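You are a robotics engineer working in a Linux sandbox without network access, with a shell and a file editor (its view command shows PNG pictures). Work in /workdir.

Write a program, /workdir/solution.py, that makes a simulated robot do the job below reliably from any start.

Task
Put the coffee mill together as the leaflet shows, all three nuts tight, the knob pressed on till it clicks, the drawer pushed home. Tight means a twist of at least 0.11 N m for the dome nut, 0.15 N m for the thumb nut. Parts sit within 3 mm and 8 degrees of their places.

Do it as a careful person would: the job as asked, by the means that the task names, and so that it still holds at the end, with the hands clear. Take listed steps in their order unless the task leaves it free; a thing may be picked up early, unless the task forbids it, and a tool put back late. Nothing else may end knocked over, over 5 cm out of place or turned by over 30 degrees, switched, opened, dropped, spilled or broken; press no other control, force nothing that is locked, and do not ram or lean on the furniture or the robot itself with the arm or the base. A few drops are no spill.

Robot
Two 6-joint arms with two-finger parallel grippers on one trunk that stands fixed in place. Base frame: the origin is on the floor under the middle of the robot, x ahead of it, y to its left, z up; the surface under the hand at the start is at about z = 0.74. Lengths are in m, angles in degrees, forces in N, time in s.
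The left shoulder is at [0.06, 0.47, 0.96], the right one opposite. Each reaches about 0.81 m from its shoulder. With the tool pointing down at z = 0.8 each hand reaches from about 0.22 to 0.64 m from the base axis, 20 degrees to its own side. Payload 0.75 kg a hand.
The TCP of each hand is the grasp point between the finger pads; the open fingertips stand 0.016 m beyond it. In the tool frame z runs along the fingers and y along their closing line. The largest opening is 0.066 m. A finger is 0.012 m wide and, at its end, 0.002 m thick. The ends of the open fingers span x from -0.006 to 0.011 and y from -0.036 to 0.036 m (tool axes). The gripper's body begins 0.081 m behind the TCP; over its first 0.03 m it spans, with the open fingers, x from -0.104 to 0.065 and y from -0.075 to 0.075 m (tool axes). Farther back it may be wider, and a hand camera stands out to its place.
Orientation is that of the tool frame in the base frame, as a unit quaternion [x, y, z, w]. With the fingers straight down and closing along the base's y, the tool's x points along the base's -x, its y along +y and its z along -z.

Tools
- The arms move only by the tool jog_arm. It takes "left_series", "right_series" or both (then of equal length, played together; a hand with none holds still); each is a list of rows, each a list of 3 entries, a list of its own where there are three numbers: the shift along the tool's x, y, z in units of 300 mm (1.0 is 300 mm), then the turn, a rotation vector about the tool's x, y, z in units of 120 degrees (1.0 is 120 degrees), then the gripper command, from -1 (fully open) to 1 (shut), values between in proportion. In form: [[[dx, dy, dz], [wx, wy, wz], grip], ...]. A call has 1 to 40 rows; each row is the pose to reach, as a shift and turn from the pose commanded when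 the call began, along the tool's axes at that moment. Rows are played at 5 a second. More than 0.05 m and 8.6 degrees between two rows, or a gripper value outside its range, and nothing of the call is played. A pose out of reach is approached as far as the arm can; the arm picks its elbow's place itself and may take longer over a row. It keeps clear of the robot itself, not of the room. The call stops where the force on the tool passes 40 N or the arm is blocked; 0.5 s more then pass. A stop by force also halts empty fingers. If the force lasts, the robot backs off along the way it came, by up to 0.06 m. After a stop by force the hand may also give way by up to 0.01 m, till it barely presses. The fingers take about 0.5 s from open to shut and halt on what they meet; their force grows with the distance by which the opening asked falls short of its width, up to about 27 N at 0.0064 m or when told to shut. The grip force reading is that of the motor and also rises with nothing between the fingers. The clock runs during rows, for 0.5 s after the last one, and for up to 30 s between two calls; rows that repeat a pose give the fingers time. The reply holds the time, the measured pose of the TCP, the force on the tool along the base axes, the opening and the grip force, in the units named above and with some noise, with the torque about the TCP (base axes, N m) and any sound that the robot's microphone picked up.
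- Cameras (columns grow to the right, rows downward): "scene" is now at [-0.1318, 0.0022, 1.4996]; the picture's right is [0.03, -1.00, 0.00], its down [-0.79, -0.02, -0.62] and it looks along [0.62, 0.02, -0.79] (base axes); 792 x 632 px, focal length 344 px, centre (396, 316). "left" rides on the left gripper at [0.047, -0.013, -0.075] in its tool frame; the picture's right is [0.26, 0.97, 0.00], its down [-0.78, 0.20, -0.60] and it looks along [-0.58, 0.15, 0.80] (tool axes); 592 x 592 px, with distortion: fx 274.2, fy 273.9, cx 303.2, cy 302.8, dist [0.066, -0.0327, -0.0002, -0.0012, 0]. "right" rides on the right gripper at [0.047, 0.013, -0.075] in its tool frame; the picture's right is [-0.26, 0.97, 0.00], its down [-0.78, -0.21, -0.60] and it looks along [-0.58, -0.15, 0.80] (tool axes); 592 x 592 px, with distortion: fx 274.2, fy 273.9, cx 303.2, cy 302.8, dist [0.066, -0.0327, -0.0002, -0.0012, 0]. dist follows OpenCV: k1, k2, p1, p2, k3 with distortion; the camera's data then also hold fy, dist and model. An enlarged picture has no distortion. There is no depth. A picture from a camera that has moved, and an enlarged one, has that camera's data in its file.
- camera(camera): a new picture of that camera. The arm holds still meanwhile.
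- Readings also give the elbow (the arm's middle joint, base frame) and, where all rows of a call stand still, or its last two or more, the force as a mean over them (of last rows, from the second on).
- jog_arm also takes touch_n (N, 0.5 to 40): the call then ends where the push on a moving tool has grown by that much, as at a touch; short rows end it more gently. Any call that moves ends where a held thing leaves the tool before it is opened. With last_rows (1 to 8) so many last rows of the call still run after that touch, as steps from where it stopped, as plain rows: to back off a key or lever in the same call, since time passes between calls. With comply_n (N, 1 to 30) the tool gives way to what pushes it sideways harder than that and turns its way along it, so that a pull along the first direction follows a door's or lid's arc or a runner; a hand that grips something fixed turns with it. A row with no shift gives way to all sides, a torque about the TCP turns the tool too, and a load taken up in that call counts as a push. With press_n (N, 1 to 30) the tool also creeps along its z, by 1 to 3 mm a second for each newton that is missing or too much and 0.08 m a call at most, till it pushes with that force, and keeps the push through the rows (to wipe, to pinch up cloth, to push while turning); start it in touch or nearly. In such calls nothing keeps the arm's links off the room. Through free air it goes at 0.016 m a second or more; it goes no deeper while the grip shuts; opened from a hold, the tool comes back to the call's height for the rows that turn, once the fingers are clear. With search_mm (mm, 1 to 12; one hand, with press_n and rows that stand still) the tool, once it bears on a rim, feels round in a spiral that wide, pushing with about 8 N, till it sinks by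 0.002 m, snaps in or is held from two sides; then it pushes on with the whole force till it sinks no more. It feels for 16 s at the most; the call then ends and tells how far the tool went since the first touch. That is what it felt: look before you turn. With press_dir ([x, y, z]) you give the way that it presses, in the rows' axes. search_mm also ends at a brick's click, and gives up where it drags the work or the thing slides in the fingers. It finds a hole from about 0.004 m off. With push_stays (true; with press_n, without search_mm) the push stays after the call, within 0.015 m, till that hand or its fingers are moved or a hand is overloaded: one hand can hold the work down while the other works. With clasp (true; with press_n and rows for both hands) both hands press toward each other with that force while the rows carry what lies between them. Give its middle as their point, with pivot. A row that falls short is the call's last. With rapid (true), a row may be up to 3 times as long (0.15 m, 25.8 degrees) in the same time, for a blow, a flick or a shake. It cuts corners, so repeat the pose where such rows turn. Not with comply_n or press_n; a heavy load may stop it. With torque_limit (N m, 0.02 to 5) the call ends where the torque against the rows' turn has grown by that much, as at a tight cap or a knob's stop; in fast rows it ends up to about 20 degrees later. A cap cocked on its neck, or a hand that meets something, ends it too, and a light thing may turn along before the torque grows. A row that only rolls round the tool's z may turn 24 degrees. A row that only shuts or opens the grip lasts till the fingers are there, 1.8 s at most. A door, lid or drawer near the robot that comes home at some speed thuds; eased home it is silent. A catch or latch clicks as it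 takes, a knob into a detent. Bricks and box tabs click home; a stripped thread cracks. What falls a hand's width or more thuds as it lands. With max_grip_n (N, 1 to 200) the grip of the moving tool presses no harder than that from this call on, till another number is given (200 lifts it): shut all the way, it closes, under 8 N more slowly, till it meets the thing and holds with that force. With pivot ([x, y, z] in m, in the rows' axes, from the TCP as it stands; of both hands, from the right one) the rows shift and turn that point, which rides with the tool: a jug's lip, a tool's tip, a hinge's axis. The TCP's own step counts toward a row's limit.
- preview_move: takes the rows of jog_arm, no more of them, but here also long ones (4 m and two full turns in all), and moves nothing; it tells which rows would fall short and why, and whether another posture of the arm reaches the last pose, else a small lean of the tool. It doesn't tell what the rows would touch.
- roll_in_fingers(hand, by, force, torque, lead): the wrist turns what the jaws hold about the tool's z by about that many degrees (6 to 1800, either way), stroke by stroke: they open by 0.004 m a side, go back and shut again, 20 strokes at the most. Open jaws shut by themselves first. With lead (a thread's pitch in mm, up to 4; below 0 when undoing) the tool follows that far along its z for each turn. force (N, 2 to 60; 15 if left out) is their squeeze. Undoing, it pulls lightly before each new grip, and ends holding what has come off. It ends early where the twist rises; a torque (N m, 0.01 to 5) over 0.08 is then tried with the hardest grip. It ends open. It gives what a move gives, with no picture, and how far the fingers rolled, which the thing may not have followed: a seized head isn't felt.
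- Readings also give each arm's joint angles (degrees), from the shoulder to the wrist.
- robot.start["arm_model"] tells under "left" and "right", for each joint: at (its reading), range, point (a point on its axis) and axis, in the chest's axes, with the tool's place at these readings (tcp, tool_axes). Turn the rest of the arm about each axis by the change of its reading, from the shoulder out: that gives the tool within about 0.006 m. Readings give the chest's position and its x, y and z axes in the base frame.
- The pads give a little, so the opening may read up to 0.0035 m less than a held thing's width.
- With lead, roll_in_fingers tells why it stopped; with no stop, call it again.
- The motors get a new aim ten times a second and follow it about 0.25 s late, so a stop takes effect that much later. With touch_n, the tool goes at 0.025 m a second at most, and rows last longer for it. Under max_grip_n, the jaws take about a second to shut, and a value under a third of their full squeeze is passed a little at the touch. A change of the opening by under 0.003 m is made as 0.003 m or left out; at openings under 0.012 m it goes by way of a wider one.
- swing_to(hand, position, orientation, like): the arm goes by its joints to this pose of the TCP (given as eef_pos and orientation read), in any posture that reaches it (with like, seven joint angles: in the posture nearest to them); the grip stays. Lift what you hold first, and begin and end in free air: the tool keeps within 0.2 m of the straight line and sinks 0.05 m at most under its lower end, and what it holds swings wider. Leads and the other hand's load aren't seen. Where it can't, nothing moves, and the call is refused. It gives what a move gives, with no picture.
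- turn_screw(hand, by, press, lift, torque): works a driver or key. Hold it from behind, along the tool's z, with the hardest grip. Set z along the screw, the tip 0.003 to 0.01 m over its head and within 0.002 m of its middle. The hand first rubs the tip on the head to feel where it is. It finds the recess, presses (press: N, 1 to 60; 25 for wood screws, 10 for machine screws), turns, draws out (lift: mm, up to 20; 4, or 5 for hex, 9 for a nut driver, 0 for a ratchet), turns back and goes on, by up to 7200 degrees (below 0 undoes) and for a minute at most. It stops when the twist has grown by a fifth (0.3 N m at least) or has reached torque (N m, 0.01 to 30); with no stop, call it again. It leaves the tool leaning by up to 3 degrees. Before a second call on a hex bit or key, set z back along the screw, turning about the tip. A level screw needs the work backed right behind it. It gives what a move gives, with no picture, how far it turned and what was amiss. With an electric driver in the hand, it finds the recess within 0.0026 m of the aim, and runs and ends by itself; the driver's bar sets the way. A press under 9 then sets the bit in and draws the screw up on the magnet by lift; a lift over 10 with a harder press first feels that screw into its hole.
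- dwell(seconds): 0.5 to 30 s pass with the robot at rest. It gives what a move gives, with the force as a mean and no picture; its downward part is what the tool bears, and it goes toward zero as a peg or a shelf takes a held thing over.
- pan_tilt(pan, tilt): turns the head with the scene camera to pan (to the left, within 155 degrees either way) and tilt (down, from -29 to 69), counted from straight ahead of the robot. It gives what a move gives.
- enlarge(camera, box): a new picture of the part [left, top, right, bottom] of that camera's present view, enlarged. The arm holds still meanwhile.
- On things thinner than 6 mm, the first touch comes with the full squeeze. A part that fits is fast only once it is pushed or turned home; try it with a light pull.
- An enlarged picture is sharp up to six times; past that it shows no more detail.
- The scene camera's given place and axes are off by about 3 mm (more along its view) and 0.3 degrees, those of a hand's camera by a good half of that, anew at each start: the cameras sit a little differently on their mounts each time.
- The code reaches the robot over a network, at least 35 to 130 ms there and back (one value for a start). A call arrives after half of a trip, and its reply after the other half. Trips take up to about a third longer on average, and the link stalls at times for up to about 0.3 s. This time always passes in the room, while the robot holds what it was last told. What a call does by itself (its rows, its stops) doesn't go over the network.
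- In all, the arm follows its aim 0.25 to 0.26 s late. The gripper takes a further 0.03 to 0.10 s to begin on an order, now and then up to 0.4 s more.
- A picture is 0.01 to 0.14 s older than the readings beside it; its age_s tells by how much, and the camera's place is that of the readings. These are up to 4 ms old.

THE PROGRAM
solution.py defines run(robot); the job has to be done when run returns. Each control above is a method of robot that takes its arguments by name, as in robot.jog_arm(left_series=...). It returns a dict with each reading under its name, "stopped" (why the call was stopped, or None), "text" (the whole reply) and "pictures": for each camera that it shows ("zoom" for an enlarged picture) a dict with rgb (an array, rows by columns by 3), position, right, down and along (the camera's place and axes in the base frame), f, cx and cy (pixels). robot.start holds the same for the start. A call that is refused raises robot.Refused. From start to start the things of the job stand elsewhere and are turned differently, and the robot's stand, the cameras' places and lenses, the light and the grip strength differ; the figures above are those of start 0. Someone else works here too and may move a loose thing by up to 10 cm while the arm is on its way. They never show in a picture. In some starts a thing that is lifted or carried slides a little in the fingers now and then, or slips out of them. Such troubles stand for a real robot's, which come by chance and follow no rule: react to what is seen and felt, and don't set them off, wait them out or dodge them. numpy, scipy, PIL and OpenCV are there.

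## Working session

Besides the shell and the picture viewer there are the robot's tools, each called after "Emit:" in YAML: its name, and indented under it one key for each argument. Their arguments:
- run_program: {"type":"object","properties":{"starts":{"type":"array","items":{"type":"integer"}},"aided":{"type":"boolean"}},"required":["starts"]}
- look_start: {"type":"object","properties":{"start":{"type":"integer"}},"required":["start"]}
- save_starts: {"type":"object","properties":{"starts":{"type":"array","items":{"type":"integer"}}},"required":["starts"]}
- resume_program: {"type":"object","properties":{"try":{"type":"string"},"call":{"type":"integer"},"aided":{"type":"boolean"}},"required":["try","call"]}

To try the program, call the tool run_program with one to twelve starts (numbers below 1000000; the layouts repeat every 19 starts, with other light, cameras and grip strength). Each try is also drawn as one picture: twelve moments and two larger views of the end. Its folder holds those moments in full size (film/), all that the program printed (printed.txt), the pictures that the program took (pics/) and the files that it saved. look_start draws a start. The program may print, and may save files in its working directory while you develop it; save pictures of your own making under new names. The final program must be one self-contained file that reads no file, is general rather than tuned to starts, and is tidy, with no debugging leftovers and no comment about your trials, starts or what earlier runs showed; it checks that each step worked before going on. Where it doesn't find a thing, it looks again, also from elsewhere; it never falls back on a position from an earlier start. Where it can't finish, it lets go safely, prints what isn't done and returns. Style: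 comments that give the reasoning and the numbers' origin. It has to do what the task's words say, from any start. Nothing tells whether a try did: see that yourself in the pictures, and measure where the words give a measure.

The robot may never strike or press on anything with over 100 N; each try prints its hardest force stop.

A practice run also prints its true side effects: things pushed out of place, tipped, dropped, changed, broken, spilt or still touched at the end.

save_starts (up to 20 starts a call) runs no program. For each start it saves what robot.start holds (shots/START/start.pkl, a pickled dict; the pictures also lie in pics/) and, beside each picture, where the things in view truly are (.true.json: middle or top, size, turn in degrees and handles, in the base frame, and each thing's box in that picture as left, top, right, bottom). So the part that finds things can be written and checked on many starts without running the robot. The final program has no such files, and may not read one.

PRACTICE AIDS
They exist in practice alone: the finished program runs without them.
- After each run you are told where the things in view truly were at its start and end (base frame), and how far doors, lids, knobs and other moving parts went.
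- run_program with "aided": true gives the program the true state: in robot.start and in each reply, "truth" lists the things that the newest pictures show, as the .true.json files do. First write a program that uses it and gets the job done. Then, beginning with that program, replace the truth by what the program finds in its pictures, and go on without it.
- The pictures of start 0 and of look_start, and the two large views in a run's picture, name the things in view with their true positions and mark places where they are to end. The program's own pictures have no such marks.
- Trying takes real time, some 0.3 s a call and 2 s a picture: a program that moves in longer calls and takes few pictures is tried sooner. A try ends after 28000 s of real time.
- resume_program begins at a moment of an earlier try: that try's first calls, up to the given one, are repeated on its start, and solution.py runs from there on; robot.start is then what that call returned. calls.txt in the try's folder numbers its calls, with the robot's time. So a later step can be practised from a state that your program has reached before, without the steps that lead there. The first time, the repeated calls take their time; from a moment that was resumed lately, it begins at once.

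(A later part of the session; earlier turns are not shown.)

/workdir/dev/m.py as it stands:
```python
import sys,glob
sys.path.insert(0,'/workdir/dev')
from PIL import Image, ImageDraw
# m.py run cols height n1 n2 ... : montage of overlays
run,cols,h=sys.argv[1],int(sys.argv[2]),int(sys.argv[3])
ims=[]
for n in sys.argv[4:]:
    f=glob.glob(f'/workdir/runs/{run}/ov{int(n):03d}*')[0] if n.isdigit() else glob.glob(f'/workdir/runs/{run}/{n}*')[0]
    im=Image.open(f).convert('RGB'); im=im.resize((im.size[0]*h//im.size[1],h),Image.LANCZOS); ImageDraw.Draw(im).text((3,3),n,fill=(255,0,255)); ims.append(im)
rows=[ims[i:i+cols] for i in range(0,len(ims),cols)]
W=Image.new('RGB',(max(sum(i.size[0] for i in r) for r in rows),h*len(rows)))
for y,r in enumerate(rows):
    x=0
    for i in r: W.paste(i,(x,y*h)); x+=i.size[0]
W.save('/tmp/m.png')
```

```bash
cd /workdir; cat dev/hooks.py dev/lg.sh dev/rf.py dev/p1.py dev/dry.sh dev/t_full.py dev/resume.py dev/build.sh; nproc; free -g
```

```text
# ================================================================ development hooks
import pickle, time, io, base64, zlib, traceback
np.set_printoptions(precision=3, suppress=True, linewidth=220)
KINDS = {k.name: k for k in list(globals().values()) if isinstance(k, Kind)}
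TRUE_NAMES = {'mill case': CASE, 'cone burr': CONE, 'ring burr': RING, 'bean hopper': HOPPER, 'thumb nut': THUMB_NUT, 'shaft bush': BUSH,
              'burr spring': SPRING, 'thrust collar': COLLAR, 'mill crank': CRANK, 'dome nut': DOME_NUT, 'crank knob': KNOB,
              'grounds drawer': DRAWER, 'parts block': BLOCK, 'coffee mill leaflet': LEAFLET}


class Spy:
    """Counts calls and keeps the last truth."""
    def __init__(self, robot, calls=0):
        self.r, self.start, self.Refused, self.calls, self.t, self.pics = robot, robot.start, robot.Refused, calls, 0, 0
        self.truth = robot.start.get('truth') or []; self.all = list(self.truth)

    def __getattr__(self, name):
        def call(**kw):
            r = getattr(self.r, name)(**kw)
            self.calls += 1
            self.pics += len(r.get('pictures') or {})
            self.t = r.get('t', self.t)
            if r.get('pictures'): self.truth = r.get('truth') or []; self.all += self.truth
            extra = [l for l in r['text'].split('\n') if name not in ('camera', 'enlarge') and not any(l.startswith(k) for k in ('t:', 'left_', 'right_', 'chest', 'head pan', 'left joints', 'right joints', 'truth'))]
            if extra or r['stopped']: print(f'   [{self.calls} {name}]', r['stopped'], ' | '.join(extra)[:400])
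            return r
        return call


def true_pose(t):
    k = TRUE_NAMES[t['name']]
    W = standing(*t['centre'][:2], t['foot_top_z'][0], t['yaw'] * DEG)
    if t['tilt'] > 45:
        return standing(*t['centre'], t['yaw'] * DEG + np.pi) @ spin(y=t['tilt'] * DEG) @ shift(*-k.shape.middle)
    return W @ shift(*(-k.shape.middle * [1, 1, 0]))


COUNT = [0]
def fitted(self, pictures, sights, x, slots):
    COUNT[0] += 1
    ims = []
    for p in pictures:
        im = p.rgb.copy()
        for own in sights.values():
            for s in own:
                if s.picture is p and len(s.points):
                    for u in np.rint(p.pixels(carry(s.place(x), s.points))).astype(int):
                        im[max(u[1], 0):u[1] + 2, max(u[0], 0):u[0] + 2] = (0, 255, 0)
        ims.append(im)
    names = '+'.join(t.kind.name.split()[0] for t in slots)
    h = max(i.shape[0] for i in ims)
    cv2.imwrite(f'ov{COUNT[0]:03d}_{names}.jpg', np.hstack([np.pad(i, ((0, h - i.shape[0]), (0, 0), (0, 0))) for i in ims])[..., ::-1], [1, 85])
    with open(f'fit{COUNT[0]:03d}.pkl', 'wb') as f:
        pickle.dump(dict(pics=self.robot.pics, cams=[(p.pose, p.given, p.f, p.centre) for p in pictures], fingers=[[at for _, at in p.fingers] for p in pictures], arms=[(a.side, a.pose, a.gap) for a in self.arms],
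                         things=[(t.kind.name, t.local, self.things.index(t.parent) if t.parent in self.things else getattr(t.parent, 'side', None)) for t in self.things],
                         doubts=[(self.things.index(t), d.axes, d.spread, d.pivot, x[sl]) for t, (d, sl) in slots.items()], truth=self.robot.truth), f)
    print(f' fit {COUNT[0]} call {self.robot.calls} t {self.robot.t}:', '; '.join(
        f'{t.kind.name} {(x[sl] @ d.axes)[:3] / MM} {(x[sl] @ d.axes)[3:] / DEG}'.replace('  ', ' ') for t, (d, sl) in
        [(t, (d, sl)) for t, (d, sl) in slots.items()]), '|', ' '.join(f'{t.kind.name.split()[0]}:' + '/'.join(f'{s.support:.2f}({len(s.points)})' for s in own) for t, own in sights.items()))
Bench.fitted = fitted
np.set_printoptions(precision=1, suppress=True, linewidth=220)


class _P(pickle.Pickler):
    def persistent_id(self, o):
        if isinstance(o, Spy): return 'robot'
        if isinstance(o, Kind): return 'kind:' + o.name
        if isinstance(o, Picture): return 'pic:' + repr((o.f, o.centre.tolist(), o.size.tolist()))
    def reducer_override(self, o):
        if type(o).__name__ in ('Arm', 'Linkage', 'Thing', 'Bench', 'Hands', 'Job', 'Survey', 'WorkSpot', 'Mill', 'Nuts', 'Seat'):
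            return (getattr, (Make(), 'x')) if False else (dict, (), None, None, iter([('__cls__', type(o).__name__), *o.__dict__.items()]))
        return NotImplemented


def dump_state(obj, name):
    with open(name, 'wb') as f: _P(f).dump((obj, obj.bench.robot.calls, COUNT[0]))


def load_state(blob, robot):
    class U(pickle.Unpickler):
        def persistent_load(self, i):
            if i == 'robot': return robot
            if i.startswith('kind:'): return KINDS[i[5:]]
            f, c, s = eval(i[4:]); p = Picture.__new__(Picture); p.f, p.centre, p.size = f, np.array(c), np.array(s); return p
    raw, robot.calls, COUNT[0] = U(io.BytesIO(zlib.decompress(base64.b64decode(blob)))).load()
    memo = {}
    def build(o):
        if id(o) in memo: return memo[id(o)]
        if isinstance(o, dict) and '__cls__' in o:
            cls = globals()[o['__cls__']]; n = memo[id(o)] = cls.__new__(cls)
            n.__dict__.update({k: build(v) for k, v in o.items() if k != '__cls__'}); return n
        if type(o) is list: n = memo[id(o)] = []; n += [build(v) for v in o]; return n
        if type(o) is dict: return {k: build(v) for k, v in o.items()}
        return o
    return build(raw)


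def truth_things(bench, noise=2 * MM):
    rng = np.random.default_rng(1)
    for t in bench.robot.all:
        if t['name'] in TRUE_NAMES and t['centre'][0] < 1:
            k, W = TRUE_NAMES[t['name']], true_pose(t)
            if not any(o.kind is k and norm(o.pose[:3, 3] - W[:3, 3]) < .02 for o in bench.things):
                bench.things.append(Thing(k, shift(*(rng.normal(size=2) * noise), 0) @ W))
    print([(t.kind.name) for t in bench.things])


JOB = []
def checkpoint(self, name):
    job = JOB[0]
    for a in job.bench.arms: a.heard = ''
    dump_state(job, f'state_{name}.pkl'); print(f'=== {name} at call', job.bench.robot.calls, 't', job.bench.robot.t, 'cpu', round(time.process_time()))
Mill.checkpoint = checkpoint


def rated(self, score, kind, place, thing):
    if thing and score > .25: print('  rated', kind.name, round(score, 2), place[:2, 3] / MM, round(lean_of(place) / DEG), round(yaw_of(place) / DEG))
Survey.rated = rated


def compare(self, thing):
    T = [t for t in self.bench.robot.truth if t['centre'][0] < 1]
    cases = [t for t in T if TRUE_NAMES.get(t['name']) is CASE]
    own = [t for t in T if TRUE_NAMES.get(t['name']) is thing.kind]
    if cases and own:
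        C = true_pose(cases[0]); mine = inv(self.case.pose) @ thing.pose
        if abs(wrap(yaw_of(C) - yaw_of(self.case.pose))) > 1.5: C = C @ spin(z=np.pi)
        t = min(own, key=lambda t: norm(offset(inv(C) @ true_pose(t), mine)[:3])); L = inv(C) @ true_pose(t)
        print('  TRUE', thing.kind.name, L[:3, 3] / MM, 'yaw', round(yaw_of(L) / DEG), 'tilt', t['tilt'], '| mine', mine[:3, 3] / MM, round(yaw_of(mine) / DEG), '| case', C[:2, 3] / MM, round(yaw_of(C) / DEG, 1))
Mill.compare = compare

import builtins
LOG = []
def print(*a, **k):
    if not LOG: LOG.append(open('log.txt', 'w') if not globals().get('OFFLINE') else OFFLINE)
    builtins.print(*a, **k, file=LOG[0], flush=True)
    if a and isinstance(a[0], str) and a[0].startswith(('Trouble', 'Not done', 'The mill')): builtins.print(*a, **k)


def run(robot):
    spy = Spy(robot)
    try:
        if 'BLOB' in globals():
            JOB.append(load_state(BLOB, spy)); JOB[0].bench.tell(robot.start) if 'left_eef_pos' in robot.start else None
        else:
            JOB.append(Job(spy))
        if 'LAST' in globals():
            steps = JOB[0].steps()[:LAST]; JOB[0].steps = lambda: steps
        JOB[0].run(globals().get('FIRST', 0))
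    except Exception:
        print(traceback.format_exc()); builtins.print(traceback.format_exc()[-900:])
    builtins.print('calls', spy.calls, 't', spy.t, 'pics', spy.pics, 'cpu', round(time.process_time()))
#!/bin/bash
# lg.sh run from to  : compact log between two markers
awk -v a="$2" -v b="$3" 'BEGIN{p=(a=="")} a!=""&&index($0,a)==1{p=1} p{print} b!=""&&p&&index($0,b)==1{exit}' runs/$1/log.txt | grep -v "creep\|^  turn \[\|^ *-\?[0-9]*\. \|  opening\|^gap\|  rated" | sed -E 's/^ fit ([0-9]+) call ([0-9]+) t ([0-9]+)[^|]*\|/F\1 c\2 t\3/; s/(hopper|ring|cone|bush|spring):[^ ]*( |$)/\2/g; s/ +/ /g; s/\| case.*//' | cut -c1-${4:-150}
"""offline refit: from rf import *; b,pics,doubts,d=load('020_start1',13); show(b,pics,'/tmp/a.png')"""
import sys,json,glob,os
sys.path.insert(0,'/workdir/dev')
from mont import mont
from PIL import Image
exec(''.join(open(f).read() for f in sorted(glob.glob('/workdir/src/*.py')))+open('/workdir/dev/hooks.py').read())
os.makedirs('/tmp/rf',exist_ok=True); os.chdir('/tmp/rf')
def picture(path):
    d=json.load(open(path)); d['rgb']=np.array(Image.open(path[:-5]+'.png').convert('RGB')); return Picture(d)
class A:
    parent=None; pieces=staticmethod(Arm.pieces)
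def load(run,n,src=None):
    d=pickle.load(open(f'/workdir/runs/{run}/fit{n:03d}.pkl','rb'))
    metas={f:json.load(open(f)) for f in glob.glob(f'/workdir/runs/{src or run}/pics/*.json') if 'true' not in f}
    pics=[]
    for i,(P,G,f,c) in enumerate(d['cams']):
        best=min(metas,key=lambda k:norm(np.array(metas[k]['position'])-G[:3,3])*1000+abs(metas[k]['f']-f)+abs(metas[k]['cx']-.5-c[0])+norm(np.array(metas[k]['along'])-G[:3,2])*100)
        p=picture(best); p.pose=P; p.path=best; p.fingers=[(FINGER,at) for at in d['fingers'][i]] if 'fingers' in d else [x for _,Q,g in d['arms'] for x in Arm.pieces(Q,g)[:2]]; pics.append(p)
    b=Bench.__new__(Bench); b.arms=[]
    for side,P,gap in d['arms']:
        a=A(); a.side,a.pose,a.local,a.gap=side,P,P,gap; b.arms.append(a)
    b.things=[Thing(KINDS[k],l) for k,l,_ in d['things']]
    for t,(_,_,p) in zip(b.things,d['things']): t.parent=None if p is None else b.things[p] if isinstance(p,int) else b.arms[p=='right']
    b.robot=type('R',(),dict(pics=0,calls=0,t=0,truth=d['truth']))()
    doubts=[]
    for i,axes,spread,pivot,x in d['doubts']:
        D=Doubt.__new__(Doubt); D.thing,D.axes,D.spread,D.pivot,D.x=b.things[i],axes,spread,pivot,x; doubts.append(D)
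    b.the=lambda k,n=0:[t for t in b.things if t.kind is k][n]
    return b,pics,doubts,d
def applied(doubts):
    for D in doubts: D.thing.local=D.local(D.x)
def overlay(b,p,only=None,k=1):
    im=cv2.resize(p.rgb,None,fx=k,fy=k,interpolation=cv2.INTER_CUBIC); back=inv(p.pose)
    hands=[(s,lambda x,at=back@at:at,.3*MM) for s,at in p.fingers]
    for t in b.placed:
        if only and t.kind not in only: continue
        s=Sight(p,t.kind.shape,lambda x,t=t:back@t.pose,[(o.kind.shape,lambda x,o=o:back@o.pose,.4*MM) for o in b.placed if o is not t]+hands)
        s.sample(None)
        for u in np.rint((p.pixels(carry(back@t.pose,s.points))+.5)*k-.5).astype(int): im[max(u[1],0):u[1]+2,max(u[0],0):u[0]+2]=(0,255,0)
    return im
def show(b,pics,out='/tmp/a.png',**k): mont([overlay(b,p,**k) for p in pics],out,len(pics))
def truth(d): return [(t['name'],t['centre'],t['yaw'],t['tilt'],t['foot_top_z']) for t in d['truth']]
def sights_of(b,pictures,doubts):
    ends=np.cumsum([len(d.spread) for d in doubts]); slots={d.thing:(d,slice(e-len(d.spread),e)) for d,e in zip(doubts,ends)}
    def where(t,x):
        local=slots[t][0].local(x[slots[t][1]]) if t in slots else t.local
        return local if t.parent is None else where(t.parent,x)@local
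    out=[]
    for p in pictures:
        back=inv(p.pose); places={t:lambda x,t=t,back=back:back@where(t,x) for t in b.placed}
        hands=[(s,lambda x,at=back@at:at,.3*MM) for s,at in p.fingers]
        for t in b.placed:
            if any(t.rides_on(r) for r in slots):
                s=Sight(p,t.kind.shape,places[t],[(o.kind.shape,pl,.4*MM) for o,pl in places.items() if o is not t]+hands); s.kind=t.kind; out.append(s)
    return out,np.concatenate([d.spread for d in doubts])
def bundle(kind,make,P,free,fits,reach=(6,5,4,3,2.5,2,1.5,1.5),sig=2.0):
    """fits: list of (bench,pics,doubts); fits the shape parameters of kind and each fit's unknowns"""
    P=dict(P); P0=dict(P); X=[np.zeros(sum(len(d.spread) for d in f[2])) for f in fits]
    for r in reach:
        kind.shape=sh=make(P); pert=[make({**P,k:P[k]+1e-4}) for k in free]
        H=np.eye(len(free))/sig**2; bb=np.array([P0[k]-P[k] for k in free])/sig**2; keep=[]
        for gi,f in enumerate(fits):
            sights,sp=sights_of(*f); X[gi]=x=refine(sights,X[gi],sp,reaches=(r,)*2)[0]
            A=np.eye(len(x)); a=-x/sp; B=np.zeros((len(x),len(free)))
            for s in sights:
                if s.support==0: continue
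                found,w=s.found; here=s.place(x); eye=inv(here)[:3,3]
                px,n,rates=s.linearise(x,np.diag(sp)); e=((found-px)*n).sum(1)/3; Dm=np.zeros((len(px),len(free)))
                if s.kind is kind:
                    p0=sh.outline(eye)[0]
                    for j,q in enumerate(pert):
                        p1=q.outline(eye)[0]
                        if len(p1)==len(p0): Dm[:,j]=((s.picture.pixels(carry(here,p1[s.index]))-s.picture.pixels(carry(here,p0[s.index])))*n).sum(1)/1e-4/3
                Jx=np.einsum('ni,nik->nk',n,rates)/3
                A+=Jx.T@(Jx*w[:,None]); a+=Jx.T@(w*e); B+=Jx.T@(Dm*w[:,None]); H+=Dm.T@(Dm*w[:,None]); bb+=Dm.T@(w*e)
            H-=B.T@np.linalg.solve(A,B); bb-=B.T@np.linalg.solve(A,a); keep.append((A,a,B,sp))
        dd=np.linalg.solve(H,bb); dd*=min(1,1.5/np.abs(dd).max())
        for k,v in zip(free,dd): P[k]+=float(v)
        for gi,(A,a,B,sp) in enumerate(keep): X[gi]=X[gi]+np.linalg.solve(A,a-B@dd)*sp
    print(' '.join(f'{k}={P[k]:.2f}({s:.2f})' for k,s in zip(free,np.sqrt(np.diag(np.linalg.inv(H))))))
    kind.shape=make(P)
    for f,x in zip(fits,X):
        i=0
        for d in f[2]: v=x[i:i+len(d.spread)]; i+=len(v); d.thing.local=d.local(v); print('  ',d.thing.kind.name,(v@d.axes)[:3]/MM,(v@d.axes)[3:]/DEG,end='')
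        print()
    return P
# kinematic dry run of the whole job on the saved layouts
import sys,json,glob,io as _io
OFFLINE=sys.stdout if '-v' in sys.argv else _io.StringIO()
exec(''.join(open(f).read() for f in sorted(glob.glob('/workdir/src/*.py')))+open('/workdir/dev/hooks.py').read())
say=builtins.print
class Fake:
    class Refused(Exception): pass
    def __init__(s,n): s.start=pickle.load(open(f'/workdir/shots/{n}/start.pkl','rb')); s.calls=0; s.t=0; s.truth=[]; s.width={'left':0,'right':0}; s.cmd={}; s.open={'left':.066,'right':.066}; s.worst=(1,'')
    def reply(s):
        r={'text':'heard: snap' if getattr(s,'pressing',0) else '' ,'stopped':None}
        for a in s.bench.arms:
            c=s.cmd.setdefault(a.side,a.read); q=a.links.inverse(c)
            assert np.isfinite(q).all()
            r.update({a.side+'_joint angles':np.insert(q/DEG,2,0),a.side+'_finger_gap':max(s.open[a.side],s.width[a.side]),a.side+'_wrist_force':[0,0,0],a.side+'_torque':[0,0,0.3],a.side+'_orientation':Rotation.from_matrix(c[:3,:3]).as_quat(),a.side+'_eef_pos':c[:3,3]})
        s.calls+=1; return r
    def jog_arm(s,left_series=None,right_series=None,**o):
        side='left' if left_series else 'right'; rows=left_series or right_series; assert 0<len(rows)<=40
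        s.pressing='press_n' in o; s.reply(); c0=last=s.cmd[side]
        for d,w,g in rows:
            c=c0@pose(rot(np.array(w)*120*DEG),np.array(d)*.3); st=inv(last)@c; rv=rotvec(st)
            assert norm(st[:3,3])<=.05 and (norm(rv)<8.6*DEG or norm(rv)<24*DEG and norm(rv[:2])<1e-4 and norm(st[:3,3])<1e-4),(st,rv/DEG)
            last=c
        s.cmd[side]=last; s.open[side]=(1-g)*.033; s.t+=len(rows)*.2+.6
        if s.open[side]>s.width[side]: s.width[side]=0
        return s.reply()
    def swing_to(s,hand,position,orientation,like): s.cmd[hand]=pose(Rotation.from_quat(orientation).as_matrix(),position); s.t+=.9; return s.reply()
Arm.STICKING=Arm.STICKING*0; Arm.fit_mount=lambda s,p:s.given_mount
Bench.snap=lambda s,arm,points=None:None
Bench.measure=lambda s,p,d:{t:1. for t in s.things}
Bench.evidence=lambda s,p,shape,places,but:np.eye(len(places))[15 if shape is SQUARE else 0]*50
Mill.checkpoint=lambda s,n:None
Job.look_round=lambda s:None
def _rec(s): raise SystemExit
_tr=Bench.travel
def tr(s,arm,tool,alone=True):
    try: _tr(s,arm,tool,alone)
    except Trouble:
        o=s.other(arm); ob=s.obstacles(arm)+o.body(o.posture,o.gap)
        say('   TRAVEL',[f.name for f in traceback.extract_stack()][-5:],(arm.posture/DEG).round(),(arm.links.inverse(tool)/DEG).round(),[[round(min(s.clearance(arm,q+arm.SHOULDER*r*DEG,max(arm.gap,arm.opening),ob,.05))*1e3) for r in (0,4,8,16,26)] for q in np.linspace(arm.posture,arm.links.inverse(tool),5)]); raise
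Bench.travel=tr
Job.recover=_rec
_pick=Hands.pick
def pick(s,thing,plan):
    s.bench.robot.width[plan.arm.side]=0; so=plan.arm.set_opening
    def f(o): s.bench.robot.width[plan.arm.side]=plan.grip.width; so(o)
    plan.arm.set_opening=f; _pick(s,thing,plan); del plan.arm.set_opening
    OUT.append(f'{thing.kind.name.split()[0]}:{plan.arm.side[0]}{plan.cost:.1f}/{180-lean_of(plan.goal@plan.grip.tool)/DEG:.0f}')
Hands.pick=pick
_turn=NutHand.turn
def turn(s,span,pace,squeeze,count=1,**o):
    _turn(s,span,pace,squeeze,count,**o)
    if o: s.seat.assume(s.nut,0); return np.inf
    s.mill.cone.local=s.mill.cone.local@spin(z=-span); return 0
NutHand.turn=turn
_ph=Nuts.plan_hold
def ph(s,*a):
    r=_ph(s,*a); OUT.append(f'[{r[0].side[0]} az{r[1]/DEG:.0f} dir{(r[2]+yaw_of(s.mill.case.pose))/DEG%360:.0f} tilt{180-lean_of(r[3].tool)/DEG:.0f} up{int(r[3].tool[2,0]>0)}]'); return r
Nuts.plan_hold=ph
def layout(n):
    r=Fake(n); job=Job(r); r.bench=job.bench; T={}
    for f in glob.glob(f'/workdir/shots/{n}/pics/*.true.json'):
        for t in json.load(open(f))['things']:
            if t['name'] in TRUE_NAMES and t['centre'][0]<1: T[(t['name'],*t['centre'])]=t
    for t in T.values():
        th=next((th for th in job.bench.things if th.kind is TRUE_NAMES[t['name']] and th.local is None),None)
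        if th and th.kind is not LEAFLET: th.local=true_pose(t)
    edge=.295 if n in (6,11) else .15 if n in (4,5,7) else .245
    job.survey.edges=np.array([[-1,0,edge],[1,0,-.9],[0,1,-.7],[0,-1,-.6]])
    for th in job.survey.missing:
        if th.kind.grips:
            th.local=standing(.45,.3,TABLE); th.local=next(job.hands.free_spots(th,th.kind.rests[0]))[0]; OUT.append('+'+th.kind.name)
    return job
if __name__=='__main__':
  for n in [int(a) for a in sys.argv[1:] if a!='-v'] or range(19):
    OUT=[]; job=layout(n); t0=time.time()
    try: job.run()
    except SystemExit: pass
    c=job.mill.case.pose
    say(n,c[:2,3]/MM,round(yaw_of(c)/DEG),' '.join(OUT),'t',round(job.bench.robot.t),'calls',job.bench.robot.calls,'cpu',round(time.time()-t0),flush=True)
cd /workdir
(timeout 570 python dev/p1.py 0 2 4 6 8 10 12 14 16 18 > /tmp/o1 2>&1 &  timeout 570 python dev/p1.py 1 3 5 7 9 11 13 15 17 > /tmp/o2 2>&1; wait); cat /tmp/o1 /tmp/o2 | grep -v "The mill" | sed -E 's/ [a-z]+:[lr](0|1)\.[0-9]\/[0-9]+/./g'
Job.TRIES = 3
# usage: resume.py state.pkl  -> writes dev/blob.py and prints the call number
import sys,base64,zlib,pickletools
raw=open(sys.argv[1],'rb').read()
open('/workdir/dev/blob.py','w').write('\nBLOB = '+repr(base64.b64encode(zlib.compress(raw)).decode())+'\n')
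#!/bin/bash
# usage: build.sh [dev tail files...]
cd /workdir; cat src/*.py dev/hooks.py "$@" > solution.py; python -m py_compile solution.py && python -c "
import time;t=time.time();exec(open('/workdir/solution.py').read());print('import',round(time.time()-t,2))"
2
               total        used        free      shared  buff/cache   available
Mem:               3           0           3           0           0           3
Swap:              0           0           0
```

```bash
cd /workdir; grep -v "creep\|opening\|rated" runs/040_start10/log.txt | cut -c1-200 | tail -150
```

```text
  TRUE spring [  0.   0. 127.] yaw -123 tilt 0 | mine [  0.4  -0.3 130.3] -90 | case [381. -26.] 141.0
height spring [-0.3  0.3  2.1] 3.1 0
=== s09 at call 560 t 949.4 cpu 111
plan collar right 1.11 tilt 0 0
 fit 73 call 563 t 959.8: collar [-0.3 0.9 0.3] [0. 0. 0.] | collar:0.84(266)
 fit 74 call 566 t 962.1: collar [ 0.1 -0.3 0.4] [0. 0. 0.] | collar:0.87(253)
pick collar right miss [ 0.6 -0.7  0.9] [0.2 0.1 0.4]
gap 0.0307 0.0314
 fit 75 call 575 t 970.3: collar [-0.9 -0.3 -0.9] [-0.  1.3 -0. ] | collar:0.88(226)
 fit 76 call 578 t 974.2: case [-1.2 0.4 -0.9] [ 0.1 -0.1 -0.7]; cone burr [-0. 0. -0.] [-0.4 -0.7 0. ]; collar [-0.1 -0.1 0.3] [-0.1 -0.2 0. ] | case:0.98(210)/0.00(1) hopper:0.94(351)/0.86(258) ring
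gate [ 0.7 -0.1 -0.9]
left 0.3 [3.5 4.2 7.7]
 fit 77 call 600 t 993.2: case [ 0.1 -0.5 -0.1] [-0.4 0.3 0. ]; cone burr [-0. 0. 0.] [ 0. -0.1 0. ]; collar [-0.2 -0.  0.3] [ 0.3 0.1 -0. ] | case:0.97(180)/1.00(6) hopper:0.97(399)/0.78(65) ring:0.0
height collar [ 0.6 -0.  -1. ] 0.4 0
 fit 78 call 605 t 999.5: case [-0.1 0.5 0. ] [-0.2 0. -0. ]; cone burr [ 0. -0. -0.] [0.1 0.5 0. ]; collar [ 0.2 -0.1 -0.6] [-0.1 -0.  0. ] | case:0.96(240)/1.00(20) hopper:0.96(400)/0.81(149) ring:0
  TRUE collar [  0.   0. 143.] yaw 9 tilt 0 | mine [ -0.7   0.3 144.7] -119 | case [381. -26.] 141.0
height collar [ 0.2 -0.1  0.5] 0.1 0
=== s10 at call 605 t 999.5 cpu 120
 fit 79 call 608 t 1004.0: case [-0.3 -0.3 -0.2] [0.2 0.1 0.2]; cone burr [0. 0. 0.] [0.1 0.1 0. ] | case:0.96(395)/1.00(36) hopper:0.94(400)/0.59(137) ring:0.00(0)/0.00(0) collar:0.90(111)/0.81(250) 
  TRUE cone burr [ 0.6 -0.8 60. ] yaw 28 tilt 0 | mine [-0.2 -0.3 61.2] -153 | case [381. -26.] 141.0
plan crank right 0.6 tilt 10 10
 fit 80 call 611 t 1010.2: crank [0.3 1.6 2.1] [ 0.1 0. -0.6] | crank:0.93(400)
 fit 81 call 614 t 1012.8: crank [ 0.1 -0. -0.1] [-0.3 0.1 -0.1] | crank:0.84(400)
pick crank right miss [1.5 2.1 0.5] [-0.4  0.2  0.2]
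gap 0.0177 0.0176
 fit 82 call 622 t 1020.0: crank [ 1.4 -0.2 -2. ] [0.1 0.5 0.3] | crank:0.84(368)
 fit 83 call 625 t 1024.3: case [0.3 0.6 0.1] [ 0.  0. -0.1]; cone burr [-0. 0. -0.] [-0.1 -0.1 0. ]; crank [-0.  0.2 0.1] [ 0.3 -0.  0. ] | case:0.97(198)/1.00(94) hopper:0.96(400)/0.99(324) ring:0.0
gate [ 0.1  0.5 -1.1]
left 3.9 [ 2.5  1.8 10.4]
 fit 84 call 649 t 1044.4: case [ 0.6 -0.3 0. ] [-0.  0.1 0. ]; cone burr [ 0. -0.  0.2] [1.1 0.3 0. ]; crank [ 0.5 0.7 -1. ] [-0.6 0.7 0.4] | case:0.98(170)/1.00(34) hopper:0.96(400)/0.90(212) ring:0
height crank [-0.1 -0.6  3.3] 0.8 0
 fit 85 call 654 t 1052.1: case [-0.5 0.4 0.1] [-0.1 -0.  0. ]; cone burr [-0.  0. -0.1] [-0.1 0.1 0.7]; crank [ 0.3 0. -0.8] [-6.5 0.4 0.4] | case:0.98(195)/1.00(47) hopper:0.98(400)/0.93(195) ring:0
  TRUE crank [  0.8  -2.8 143. ] yaw -62 tilt 8 | mine [ -0.1  -1.4 154.5] -62 | case [381. -26.] 141.0
height crank [0.3 0.  1.2] 6.5 0
=== s11 at call 654 t 1052.1 cpu 133
plan dome nut right 0.67 tilt 10 10
 fit 86 call 656 t 1059.2: dome nut [-1.5 2.3 1.9] [ 0.1 -0.4 0. ] | dome:0.90(348)
 fit 87 call 659 t 1061.9: dome nut [ 0.4 -0.6 0.2] [-0. -0.1 0. ] | dome:0.90(345)
pick dome nut right miss [ 0.8 -0.8 -1.3] [0.1 0.2 0.2]
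gap 0.0227 0.024
 fit 88 call 667 t 1069.2: dome nut [ 0.3 -0.2 -0.5] [0.4 0.2 0. ] | dome:0.85(277)
 fit 89 call 670 t 1073.7: case [ 0. -0.4 0. ] [-0.1 0.  0.1]; cone burr [0. 0. 0.] [-0.1 0.  0.3]; crank [0. 0.1 0.1] [-0.6 0.3 0. ]; dome nut [-0.1 0.  0.1] [ 0.1 -0.2 -0. ] | case:0.93(207)/1.00(60
gate [ 0.2 -0.  -1.5]
left 0.8 [2.5 3.5 7. ]
 fit 90 call 685 t 1087.8: case [-0. -0.1 -0. ] [ 0. -0. -0.]; cone burr [-0. -0. -0.] [ 0.2 -0.4 0.3]; crank [ 0.1 -0.1 -0. ] [ 0.1 -0.1 0. ]; dome nut [ 0.1 0. -0.2] [-0.1 0.6 0. ] | case:0.94(167)/
height dome nut [0.1 0.6 6.6] 0.6 0
 fit 91 call 690 t 1095.1: case [ 0.  0.4 -0.4] [ 0. -0.1 0. ]; cone burr [0. 0. 0.] [-0.1 0.1 0.9]; crank [-0.1 -0.1 0. ] [0.2 0.1 0. ]; dome nut [0.1 0.5 0. ] [-0.5 0.1 0. ] | case:0.90(250)/1.00(22
  TRUE dome nut [  1.1  -3.  169. ] yaw 24 tilt 2 | mine [ -0.3  -2.  170.3] -107 | case [381. -26.] 141.0
height dome nut [0.1 0.5 7. ] 0.5 0
=== dome_on at call 690 t 1095.1 cpu 146
hold 3.5 right 240 -75 70 0.015
 fit 92 call 693 t 1102.2: case [-0.4 -0.3 0.4] [-0.2 -0.  0.1]; cone burr [-0. 0. 0.] [0. 0. 0.3]; crank [ 0.1 -0.5 0. ] [0.3 0. 0. ]; dome nut [-0.  0.3 0.1] [0. 0. 0.] | case:0.97(229)/1.00(33) hop
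  TRUE dome nut [  1.1  -3.  169. ] yaw 24 tilt 2 | mine [ -0.2  -1.9 170.5] -107 | case [381. -26.] 141.0
height dome nut [-0.   0.3  7.2] 0.0 0
crank seen 0 12 11
crank seen 0 126 0
 fit 93 call 703 t 1112.8: case [-1.3 0.3 -0.3] [-0.  0.2 -0.2]; cone burr [-0.  0.  0.1] [ 0.1 0.1 -0.4]; crank [ 0.1 -0.  0.1] [ 0.3 -0.2 0. ]; dome nut [-0.  0. -0.1] [0. 0. 0.] | case:0.99(135)/0.
  TRUE dome nut [  1.1  -3.  169. ] yaw 24 tilt 2 | mine [ -0.1  -1.8 170.5] -107 | case [381. -26.] 141.0
height dome nut [-0.   0.   7.1] 0.0 0
crank left 15
hand [0.1 0.4 7.2] trim [0.1 0.2 4.3]
turn 0.01 idle 0.0 22.7 [ -9.6 -13.5  -8.3] 7
crank seen 345 13 12
crank seen 348 110 0
 fit 94 call 712 t 1124.9: case [ 0. -0.3 -0. ] [-0.1 -0.1 -0. ]; cone burr [-0.  0.  0.1] [-0.  0.3 0.1]; crank [-0.  0.  0.1] [-0. -0.3 0. ]; dome nut [ 0.1 0. -0.1] [0. 0. 0.] | case:0.99(148)/1.00
  TRUE dome nut [  1.1  -3.  169. ] yaw 12 tilt 2 | mine [ -0.   -1.7 170.4] -119 | case [381. -26.] 141.0
height dome nut [0.1 0.  6.9] 0.0 0
crank left 3
 fit 95 call 714 t 1136.2: case [ 1.6 -2. -1.2] [ 0.1 -0.2 0.6]; cone burr [0. 0. 0.] [-0.1 0.2 -0.5]; crank [-0.1 -0.  0. ] [ 0.1 -0.  0. ] | case:0.82(171) hopper:0.92(244) ring:1.00(9) crank:0.91(1
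height dome nut [0.1 0.  6.9] 0.0 0
hand [0.2 0.1 7. ] trim [0.2 0.3 6. ]
turn 0.01 idle -0.01 30.7 [ 2.8  4.1 -2. ] -44
hand [ 0.6 -0.6  3. ] trim [ 0.6 -0.1  6. ]
turn -0.01 idle -0.01 30.9 [10.8 15.4  2.3] -43
hand [-0.5 -0.3  0.1] trim [ 0.3 -0.3  6. ]
turn -0.04 idle -0.04 30.8 [7.3 9.3 1.6] -43
 fit 96 call 733 t 1182.9: case [0.4 2.3 1.1] [ 0.3 0.1 -0.6]; cone burr [ 0.  0. -0.1] [-0. -0.2 -3.9]; crank [-0.4 -0. -0. ] [-0. 0. 0.]; dome nut [ 0.3 0.1 -0.2] [0. 0. 0.] | case:0.99(221)/1.00(8)
  TRUE dome nut [  0.5  -2.2 167. ] yaw -74 tilt 1 | mine [ -0.1  -1.5 168.3] -123 | case [381. -26.] 141.0
height dome nut [0.3 0.1 5. ] 0.0 0
hand [ 1.   0.2 -1.6] trim [ 0.9 -0.2  5. ]
turn -0.02 idle -0.04 31.0 [7.4 9.7 4.7] -43
hand [-0.8 -0.2 -4.8] trim [ 0.4 -0.3  2.1]
turn 0.05 idle -0.03 31.1 [-5.3 -8.5 -2.3] -43
hand [-0.3 -0.1 -4. ] trim [ 0.2 -0.3 -0.3]
turn 0.01 idle -0.03 31.4 [ -8.4 -11.3  -3.3] -43
 fit 97 call 744 t 1222.3: case [-0.1 0.  0.3] [-0.1 0. -0. ]; cone burr [ 0. 0. -0.] [ 0.5 -0. -0.4]; crank [-0.4 -0. -0. ] [-0.1 -0.3 0. ]; dome nut [0.2 0.1 0.1] [0. 0. 0.] | case:0.97(224)/1.00(7)
  TRUE dome nut [  1.1  -3.  165. ] yaw -129 tilt 2 | mine [ -0.1  -2.3 166.6] -124 | case [381. -26.] 141.0
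height dome nut [0.2 0.1 3.3] 0.0 0
hand [-0.3 -0.2 -3. ] trim [-0.  -0.4 -2.1]
turn -0.0 idle -0.03 31.4 [-3.7 -6.1 -1.1] -43
hand [-0.1  0.5 -0.3] trim [-0.1 -0.1 -2.3]
turn -0.02 idle -0.04 31.4 [-2.4 -3.9 -0.7] -43
hand [-0.4 -0.1  0.2] trim [-0.4 -0.2 -2.1]
turn -0.03 idle -0.0 30.7 [2.8 3.1 2.4] -43
 fit 98 call 755 t 1268.4: case [ 0.2 -0.1 -0.3] [ 0. -0.1 -0. ]; cone burr [ 0.  0. -0.1] [-0.1 0.1 -1.6]; crank [ 0.1 -0.1 -0.1] [ 0.1 -0.3 0. ]; dome nut [-0.  0.1 0.2] [0. 0. 0.] | case:0.97(225)/
  TRUE dome nut [  0.5  -2.2 163. ] yaw 115 tilt 2 | mine [  0.2  -2.  164.9] -125 | case [381. -25.] 141.0
height dome nut [-0.   0.1  1.6] 0.0 0
hand [-0.  -0.2  0.7] trim [-0.4 -0.3 -1.7]
   [757 jog_arm] stopped in row 15 (right hand): the torque grew by the amount asked; the commanded pose is now the measured one stopped in row 15 (right hand): the torque grew by the amount asked; th
turn inf idle -0.02 21.8 [4.3 7.  5.2] -14
 fit 99 call 761 t 1279.7: case [-0.6 -0.  0.2] [-0.1 0.  0.1]; cone burr [-0. 0. -0.] [ 0. -0.1 6.4]; crank [ 0.1 -0.  0. ] [-0.1 0.1 0. ]; dome nut [-0.1 0.1 0.1] [0. 0. 0.] | case:0.98(193)/1.00(11
  TRUE dome nut [  0.5  -2.2 163. ] yaw 106 tilt 2 | mine [  0.2  -1.9 164.9] -119 | case [381. -25.] 141.0
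height dome nut [-0.1  0.1  1.7] 0.0 0
hand [ 1.  -0.4  3. ] trim [ 0.2 -0.6  0.1]
   [763 jog_arm] stopped in row 14 (right hand): the torque grew by the amount asked; the commanded pose is now the measured one stopped in row 14 (right hand): the torque grew by the amount asked; th
turn inf idle -0.0 22.4 [12.  18.   9.3] -15
hand [ 0.8  0.1 -0.3] trim [ 0.7 -0.5 -0.1]
turn 0.15 idle -0.02 23.0 [ 0.  -0.9  0.8] 43
hand [-0.2 -0.  -1.1] trim [ 0.6 -0.5 -0.7]
   [770 jog_arm] stopped in row 9 (right hand): the torque grew by the amount asked; the commanded pose is now the measured one stopped in row 9 (right hand): the torque grew by the amount asked; the 
turn inf idle -0.01 22.6 [-4.  -7.  -1.5] -30
 fit 100 call 774 t 1310.9: case [0.2 0.1 0.3] [-0. 0. -0.]; cone burr [-0. 0. -0.] [ 0.  0. -6.4]; crank [-0. 0. 0.] [ 0.1 -0.3 0. ]; dome nut [-0.1 0. -0. ] [0. 0. 0.] | case:0.97(202)/1.00(7) hoppe
  TRUE dome nut [  0.5  -2.2 163. ] yaw 18 tilt 2 | mine [  0.1  -1.9 164.9] -125 | case [381. -25.] 141.0
height dome nut [-0.1  0.   1.7] 0.0 0
crank seen 0 19 7
crank seen 0 77 -8
 fit 101 call 782 t 1324.6: case [-1.5 0. -0.1] [-0.2 0.1 0. ]; cone burr [-0. 0. 0.] [-0.1 0.1 -1. ]; crank [ 0.1 -0.1 0. ] [ 0.1 -0.  0. ]; dome nut [-0.1 -0.  0.1] [0. 0. 0.] | case:0.99(155)/1.00(
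  TRUE dome nut [  0.5  -2.2 163. ] yaw 19 tilt 2 | mine [  0.2  -1.6 165. ] -126 | case [381. -25.] 141.0
height dome nut [-0.1 -0.   1.8] 0.0 0
crank left -80
hand [-1.2  0.9 -1.3] trim [-0.1  0.  -1.5]
turn -0.07 idle -0.03 23.3 [-1.9 -2.6  0.6] -40
crank seen 78 103 6
 fit 102 call 789 t 1336.1: case [ 0.9 -0.1 0.1] [ 0.1 -0. -0. ]; cone burr [-0. -0.  0.1] [ 0.1 -0.1 1.6]; crank [-0.1 0.3 0.1] [0.5 0.2 0. ]; dome nut [ 0. -0.2 -0.2] [0. 0. 0.] | case:0.99(207)/1.0
  TRUE dome nut [  2.   -0.9 163. ] yaw 98 tilt 1 | mine [  1.2  -0.4 164.8] -46 | case [381. -25.] 141.0
height dome nut [ 0.  -0.2  1.5] 0.0 0
crank left 0
=== s12 at call 792 t 1343.7 cpu 186
plan knob right 4.08 tilt 42 40
 fit 103 call 794 t 1348.4: knob [-1.9 2.1 1.7] [-0.3 -0. -2.6] | knob:0.91(399)
 fit 104 call 797 t 1351.0: knob [-0.1 -0.1 0.4] [-0.3 -0.  0. ] | knob:0.86(399)
pick knob right miss [-1.3 -1.4  0.8] [ 0.1 -0.2  0.3]
gap 0.0264 0.027800000000000002
 fit 105 call 806 t 1360.0: knob [ 1.3 -0.2 -1.7] [-0.6 -0.3 0.2] | knob:0.89(391)
 fit 106 call 810 t 1371.4: case [-0.4 -0.7 -0.4] [ 0.  0.1 -0.2]; cone burr [0. 0. 0.] [-0.1 0. -0.8]; crank [0. 0. 0.2] [1.1 0.4 0. ]; knob [-0.1 -0.1 0.2] [ 0. -0.4 -0. ] | case:1.00(16)/1.00(4) ho
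gate [ 0.8 -0.7 -2.8]
left 16.5 [-0.2 11.9 15.1]
 fit 107 call 843 t 1398.3: case [ 0.6 -0.1 -0.1] [ 0.1 -0.2 0.2]; cone burr [0. 0. 0.] [-0.2 0.3 -1.3]; crank [-0. -0.2 0.1] [1.1 0.1 0. ]; knob [-0.1 0. -0.1] [-0.6 0.2 0.2] | case:0.96(25)/1.00(17)
height knob [ 0.9 -1.8 16.6] 0.1 0
   [844 jog_arm] stopped in row 6 (right hand): it sank and bears again, or is held from two sides; the commanded pose is now the measured one the right tool went since the first touch: [0.0085, -0.00
 fit 108 call 848 t 1419.5: case [ 1.1 -0. -0.8] [0.2 0.1 0.1]; cone burr [-0. 0. 0.] [-0.2 -0.6 8.4]; crank [-0. -0.1 -0.2] [-1.1 0.  0. ]; knob [-3.8 -0. -1.1] [ 0.  0.2 -0. ] | case:0.93(54)/0.80(1
 fit 109 call 849 t 1419.5: knob [ 0.3 -0. -0.5] [ 0.  2.4 -0. ] | knob:0.05(307)
 fit 110 call 849 t 1419.5: knob [-12.6  1.2 -2.3] [ 3. -9. -0.5] | knob:0.18(217)
Trouble: the knob has slipped in the fingers.
 fit 111 call 853 t 1429.6: knob [-3.6 0.3 -3.4] [-1.1 -3.9 0.5] | knob:0.21(377)
 fit 112 call 853 t 1429.6: knob [-1.8 0.2 -7.9] [-1.4 -9.1 0.5] | knob:0.23(375)
down 0.6639767729073043
Trouble: no hand can take the knob to its place.
Trouble: no hand can take the knob to its place.
Not done: the knob pressed on, the drawer pushed home.
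```

```bash
cd /workdir; for r in 035_start2 035_start3 035_start8 040_start10; do echo == $r; grep "TRUE dome\|^turn" runs/$r/log.txt | tail -8 | cut -c1-150; ls runs/$r | grep -v "^fit\|^ov" | tr '\n' ' '; done
```

```text
== 035_start2
calls.txt film film.png log.txt pics printed.txt solution.py state_s01.pkl == 035_start3
turn True 0.06 22.599999999999998 [ 15.3 -23.9   7.7] -28
  TRUE dome nut [  2.3   2.1 163. ] yaw 77 tilt 2 | mine [  2.8   1.2 164.9] -17 | case [358.  -2.] 119.0
turn True 0.04 22.2 [  7.4 -10.5  -0.4] -33
  TRUE dome nut [  3.2   1.7 163. ] yaw 73 tilt 2 | mine [  3.4   0.7 165. ] -21 | case [358.  -2.] 119.0
turn True 0.03 22.599999999999998 [0.3 1.  0.3] -36
  TRUE dome nut [  3.2   1.7 163. ] yaw 80 tilt 2 | mine [  3.2   0.7 164.8] -14 | case [358.  -2.] 119.0
turn True 0.02 22.9 [-13.9  22.5  -8.5] -29
  TRUE dome nut [  3.2   1.7 163. ] yaw 65 tilt 2 | mine [  3.3   0.3 164.8] -28 | case [358.  -2.] 119.0
calls.txt film film.png log.txt pics printed.txt solution.py state_dome_on.pkl state_s01.pkl state_s02.pkl state_s03.pkl state_s04.pkl state_s05.pkl state_s06.pkl state_s07.pkl state_s08.pkl state_s09.pkl state_s10.pkl state_s11.pkl state_s12.pkl == 035_start8
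  TRUE dome nut [  1.3  -3.9 163. ] yaw -115 tilt 2 | mine [  0.3  -3.  164.9] -84 | case [366. -20.] 148.0
  TRUE dome nut [  1.3  -3.9 163. ] yaw -115 tilt 2 | mine [  0.2  -3.  164.9] -84 | case [366. -20.] 148.0
turn True -0.04 22.9 [-4.6 -3.7  0.1] -40
  TRUE dome nut [  3.3  -1.5 163. ] yaw -32 tilt 2 | mine [  2.2  -1.  164.7] 24 | case [366. -20.] 148.0
turn True -0.01 24.9 [ 6.8  7.6 -0.4] -20
  TRUE dome nut [  3.3  -1.5 163. ] yaw -56 tilt 2 | mine [  2.3  -1.5 164.8] -27 | case [366. -20.] 148.0
turn True -0.02 22.9 [ 3.2  3.4 -0.1] 17
  TRUE dome nut [  3.3  -1.5 163. ] yaw -29 tilt 2 | mine [  2.2  -1.2 165.1] -1 | case [366. -20.] 148.0
calls.txt film film.png log.txt pics printed.txt solution.py state_dome_on.pkl state_s01.pkl state_s02.pkl state_s03.pkl state_s04.pkl state_s05.pkl state_s06.pkl state_s07.pkl state_s08.pkl state_s09.pkl state_s10.pkl state_s11.pkl state_s12.pkl == 040_start10
  TRUE dome nut [  0.5  -2.2 163. ] yaw 106 tilt 2 | mine [  0.2  -1.9 164.9] -119 | case [381. -25.] 141.0
turn inf idle -0.0 22.4 [12.  18.   9.3] -15
turn 0.15 idle -0.02 23.0 [ 0.  -0.9  0.8] 43
turn inf idle -0.01 22.6 [-4.  -7.  -1.5] -30
  TRUE dome nut [  0.5  -2.2 163. ] yaw 18 tilt 2 | mine [  0.1  -1.9 164.9] -125 | case [381. -25.] 141.0
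  TRUE dome nut [  0.5  -2.2 163. ] yaw 19 tilt 2 | mine [  0.2  -1.6 165. ] -126 | case [381. -25.] 141.0
turn -0.07 idle -0.03 23.3 [-1.9 -2.6  0.6] -40
  TRUE dome nut [  2.   -0.9 163. ] yaw 98 tilt 1 | mine [  1.2  -0.4 164.8] -46 | case [381. -25.] 141.0
calls.txt film film.png log.txt pics printed.txt solution.py state_dome_on.pkl state_s01.pkl state_s02.pkl state_s03.pkl state_s04.pkl state_s05.pkl state_s06.pkl state_s07.pkl state_s08.pkl state_s09.pkl state_s10.pkl state_s11.pkl state_s12.pkl # NOTES (dev only)
```

```bash
cd /workdir; python dev/m.py 040_start10 2 500 106 107 108 112; ls runs/040_start10/film
```

```text
00_0s.png
01_57s.png
02_111s.png
03_156s.png
04_242s.png
05_344s.png
06_564s.png
07_785s.png
08_970s.png
09_1136s.png
10_1418s.png
11_1484s.png
```

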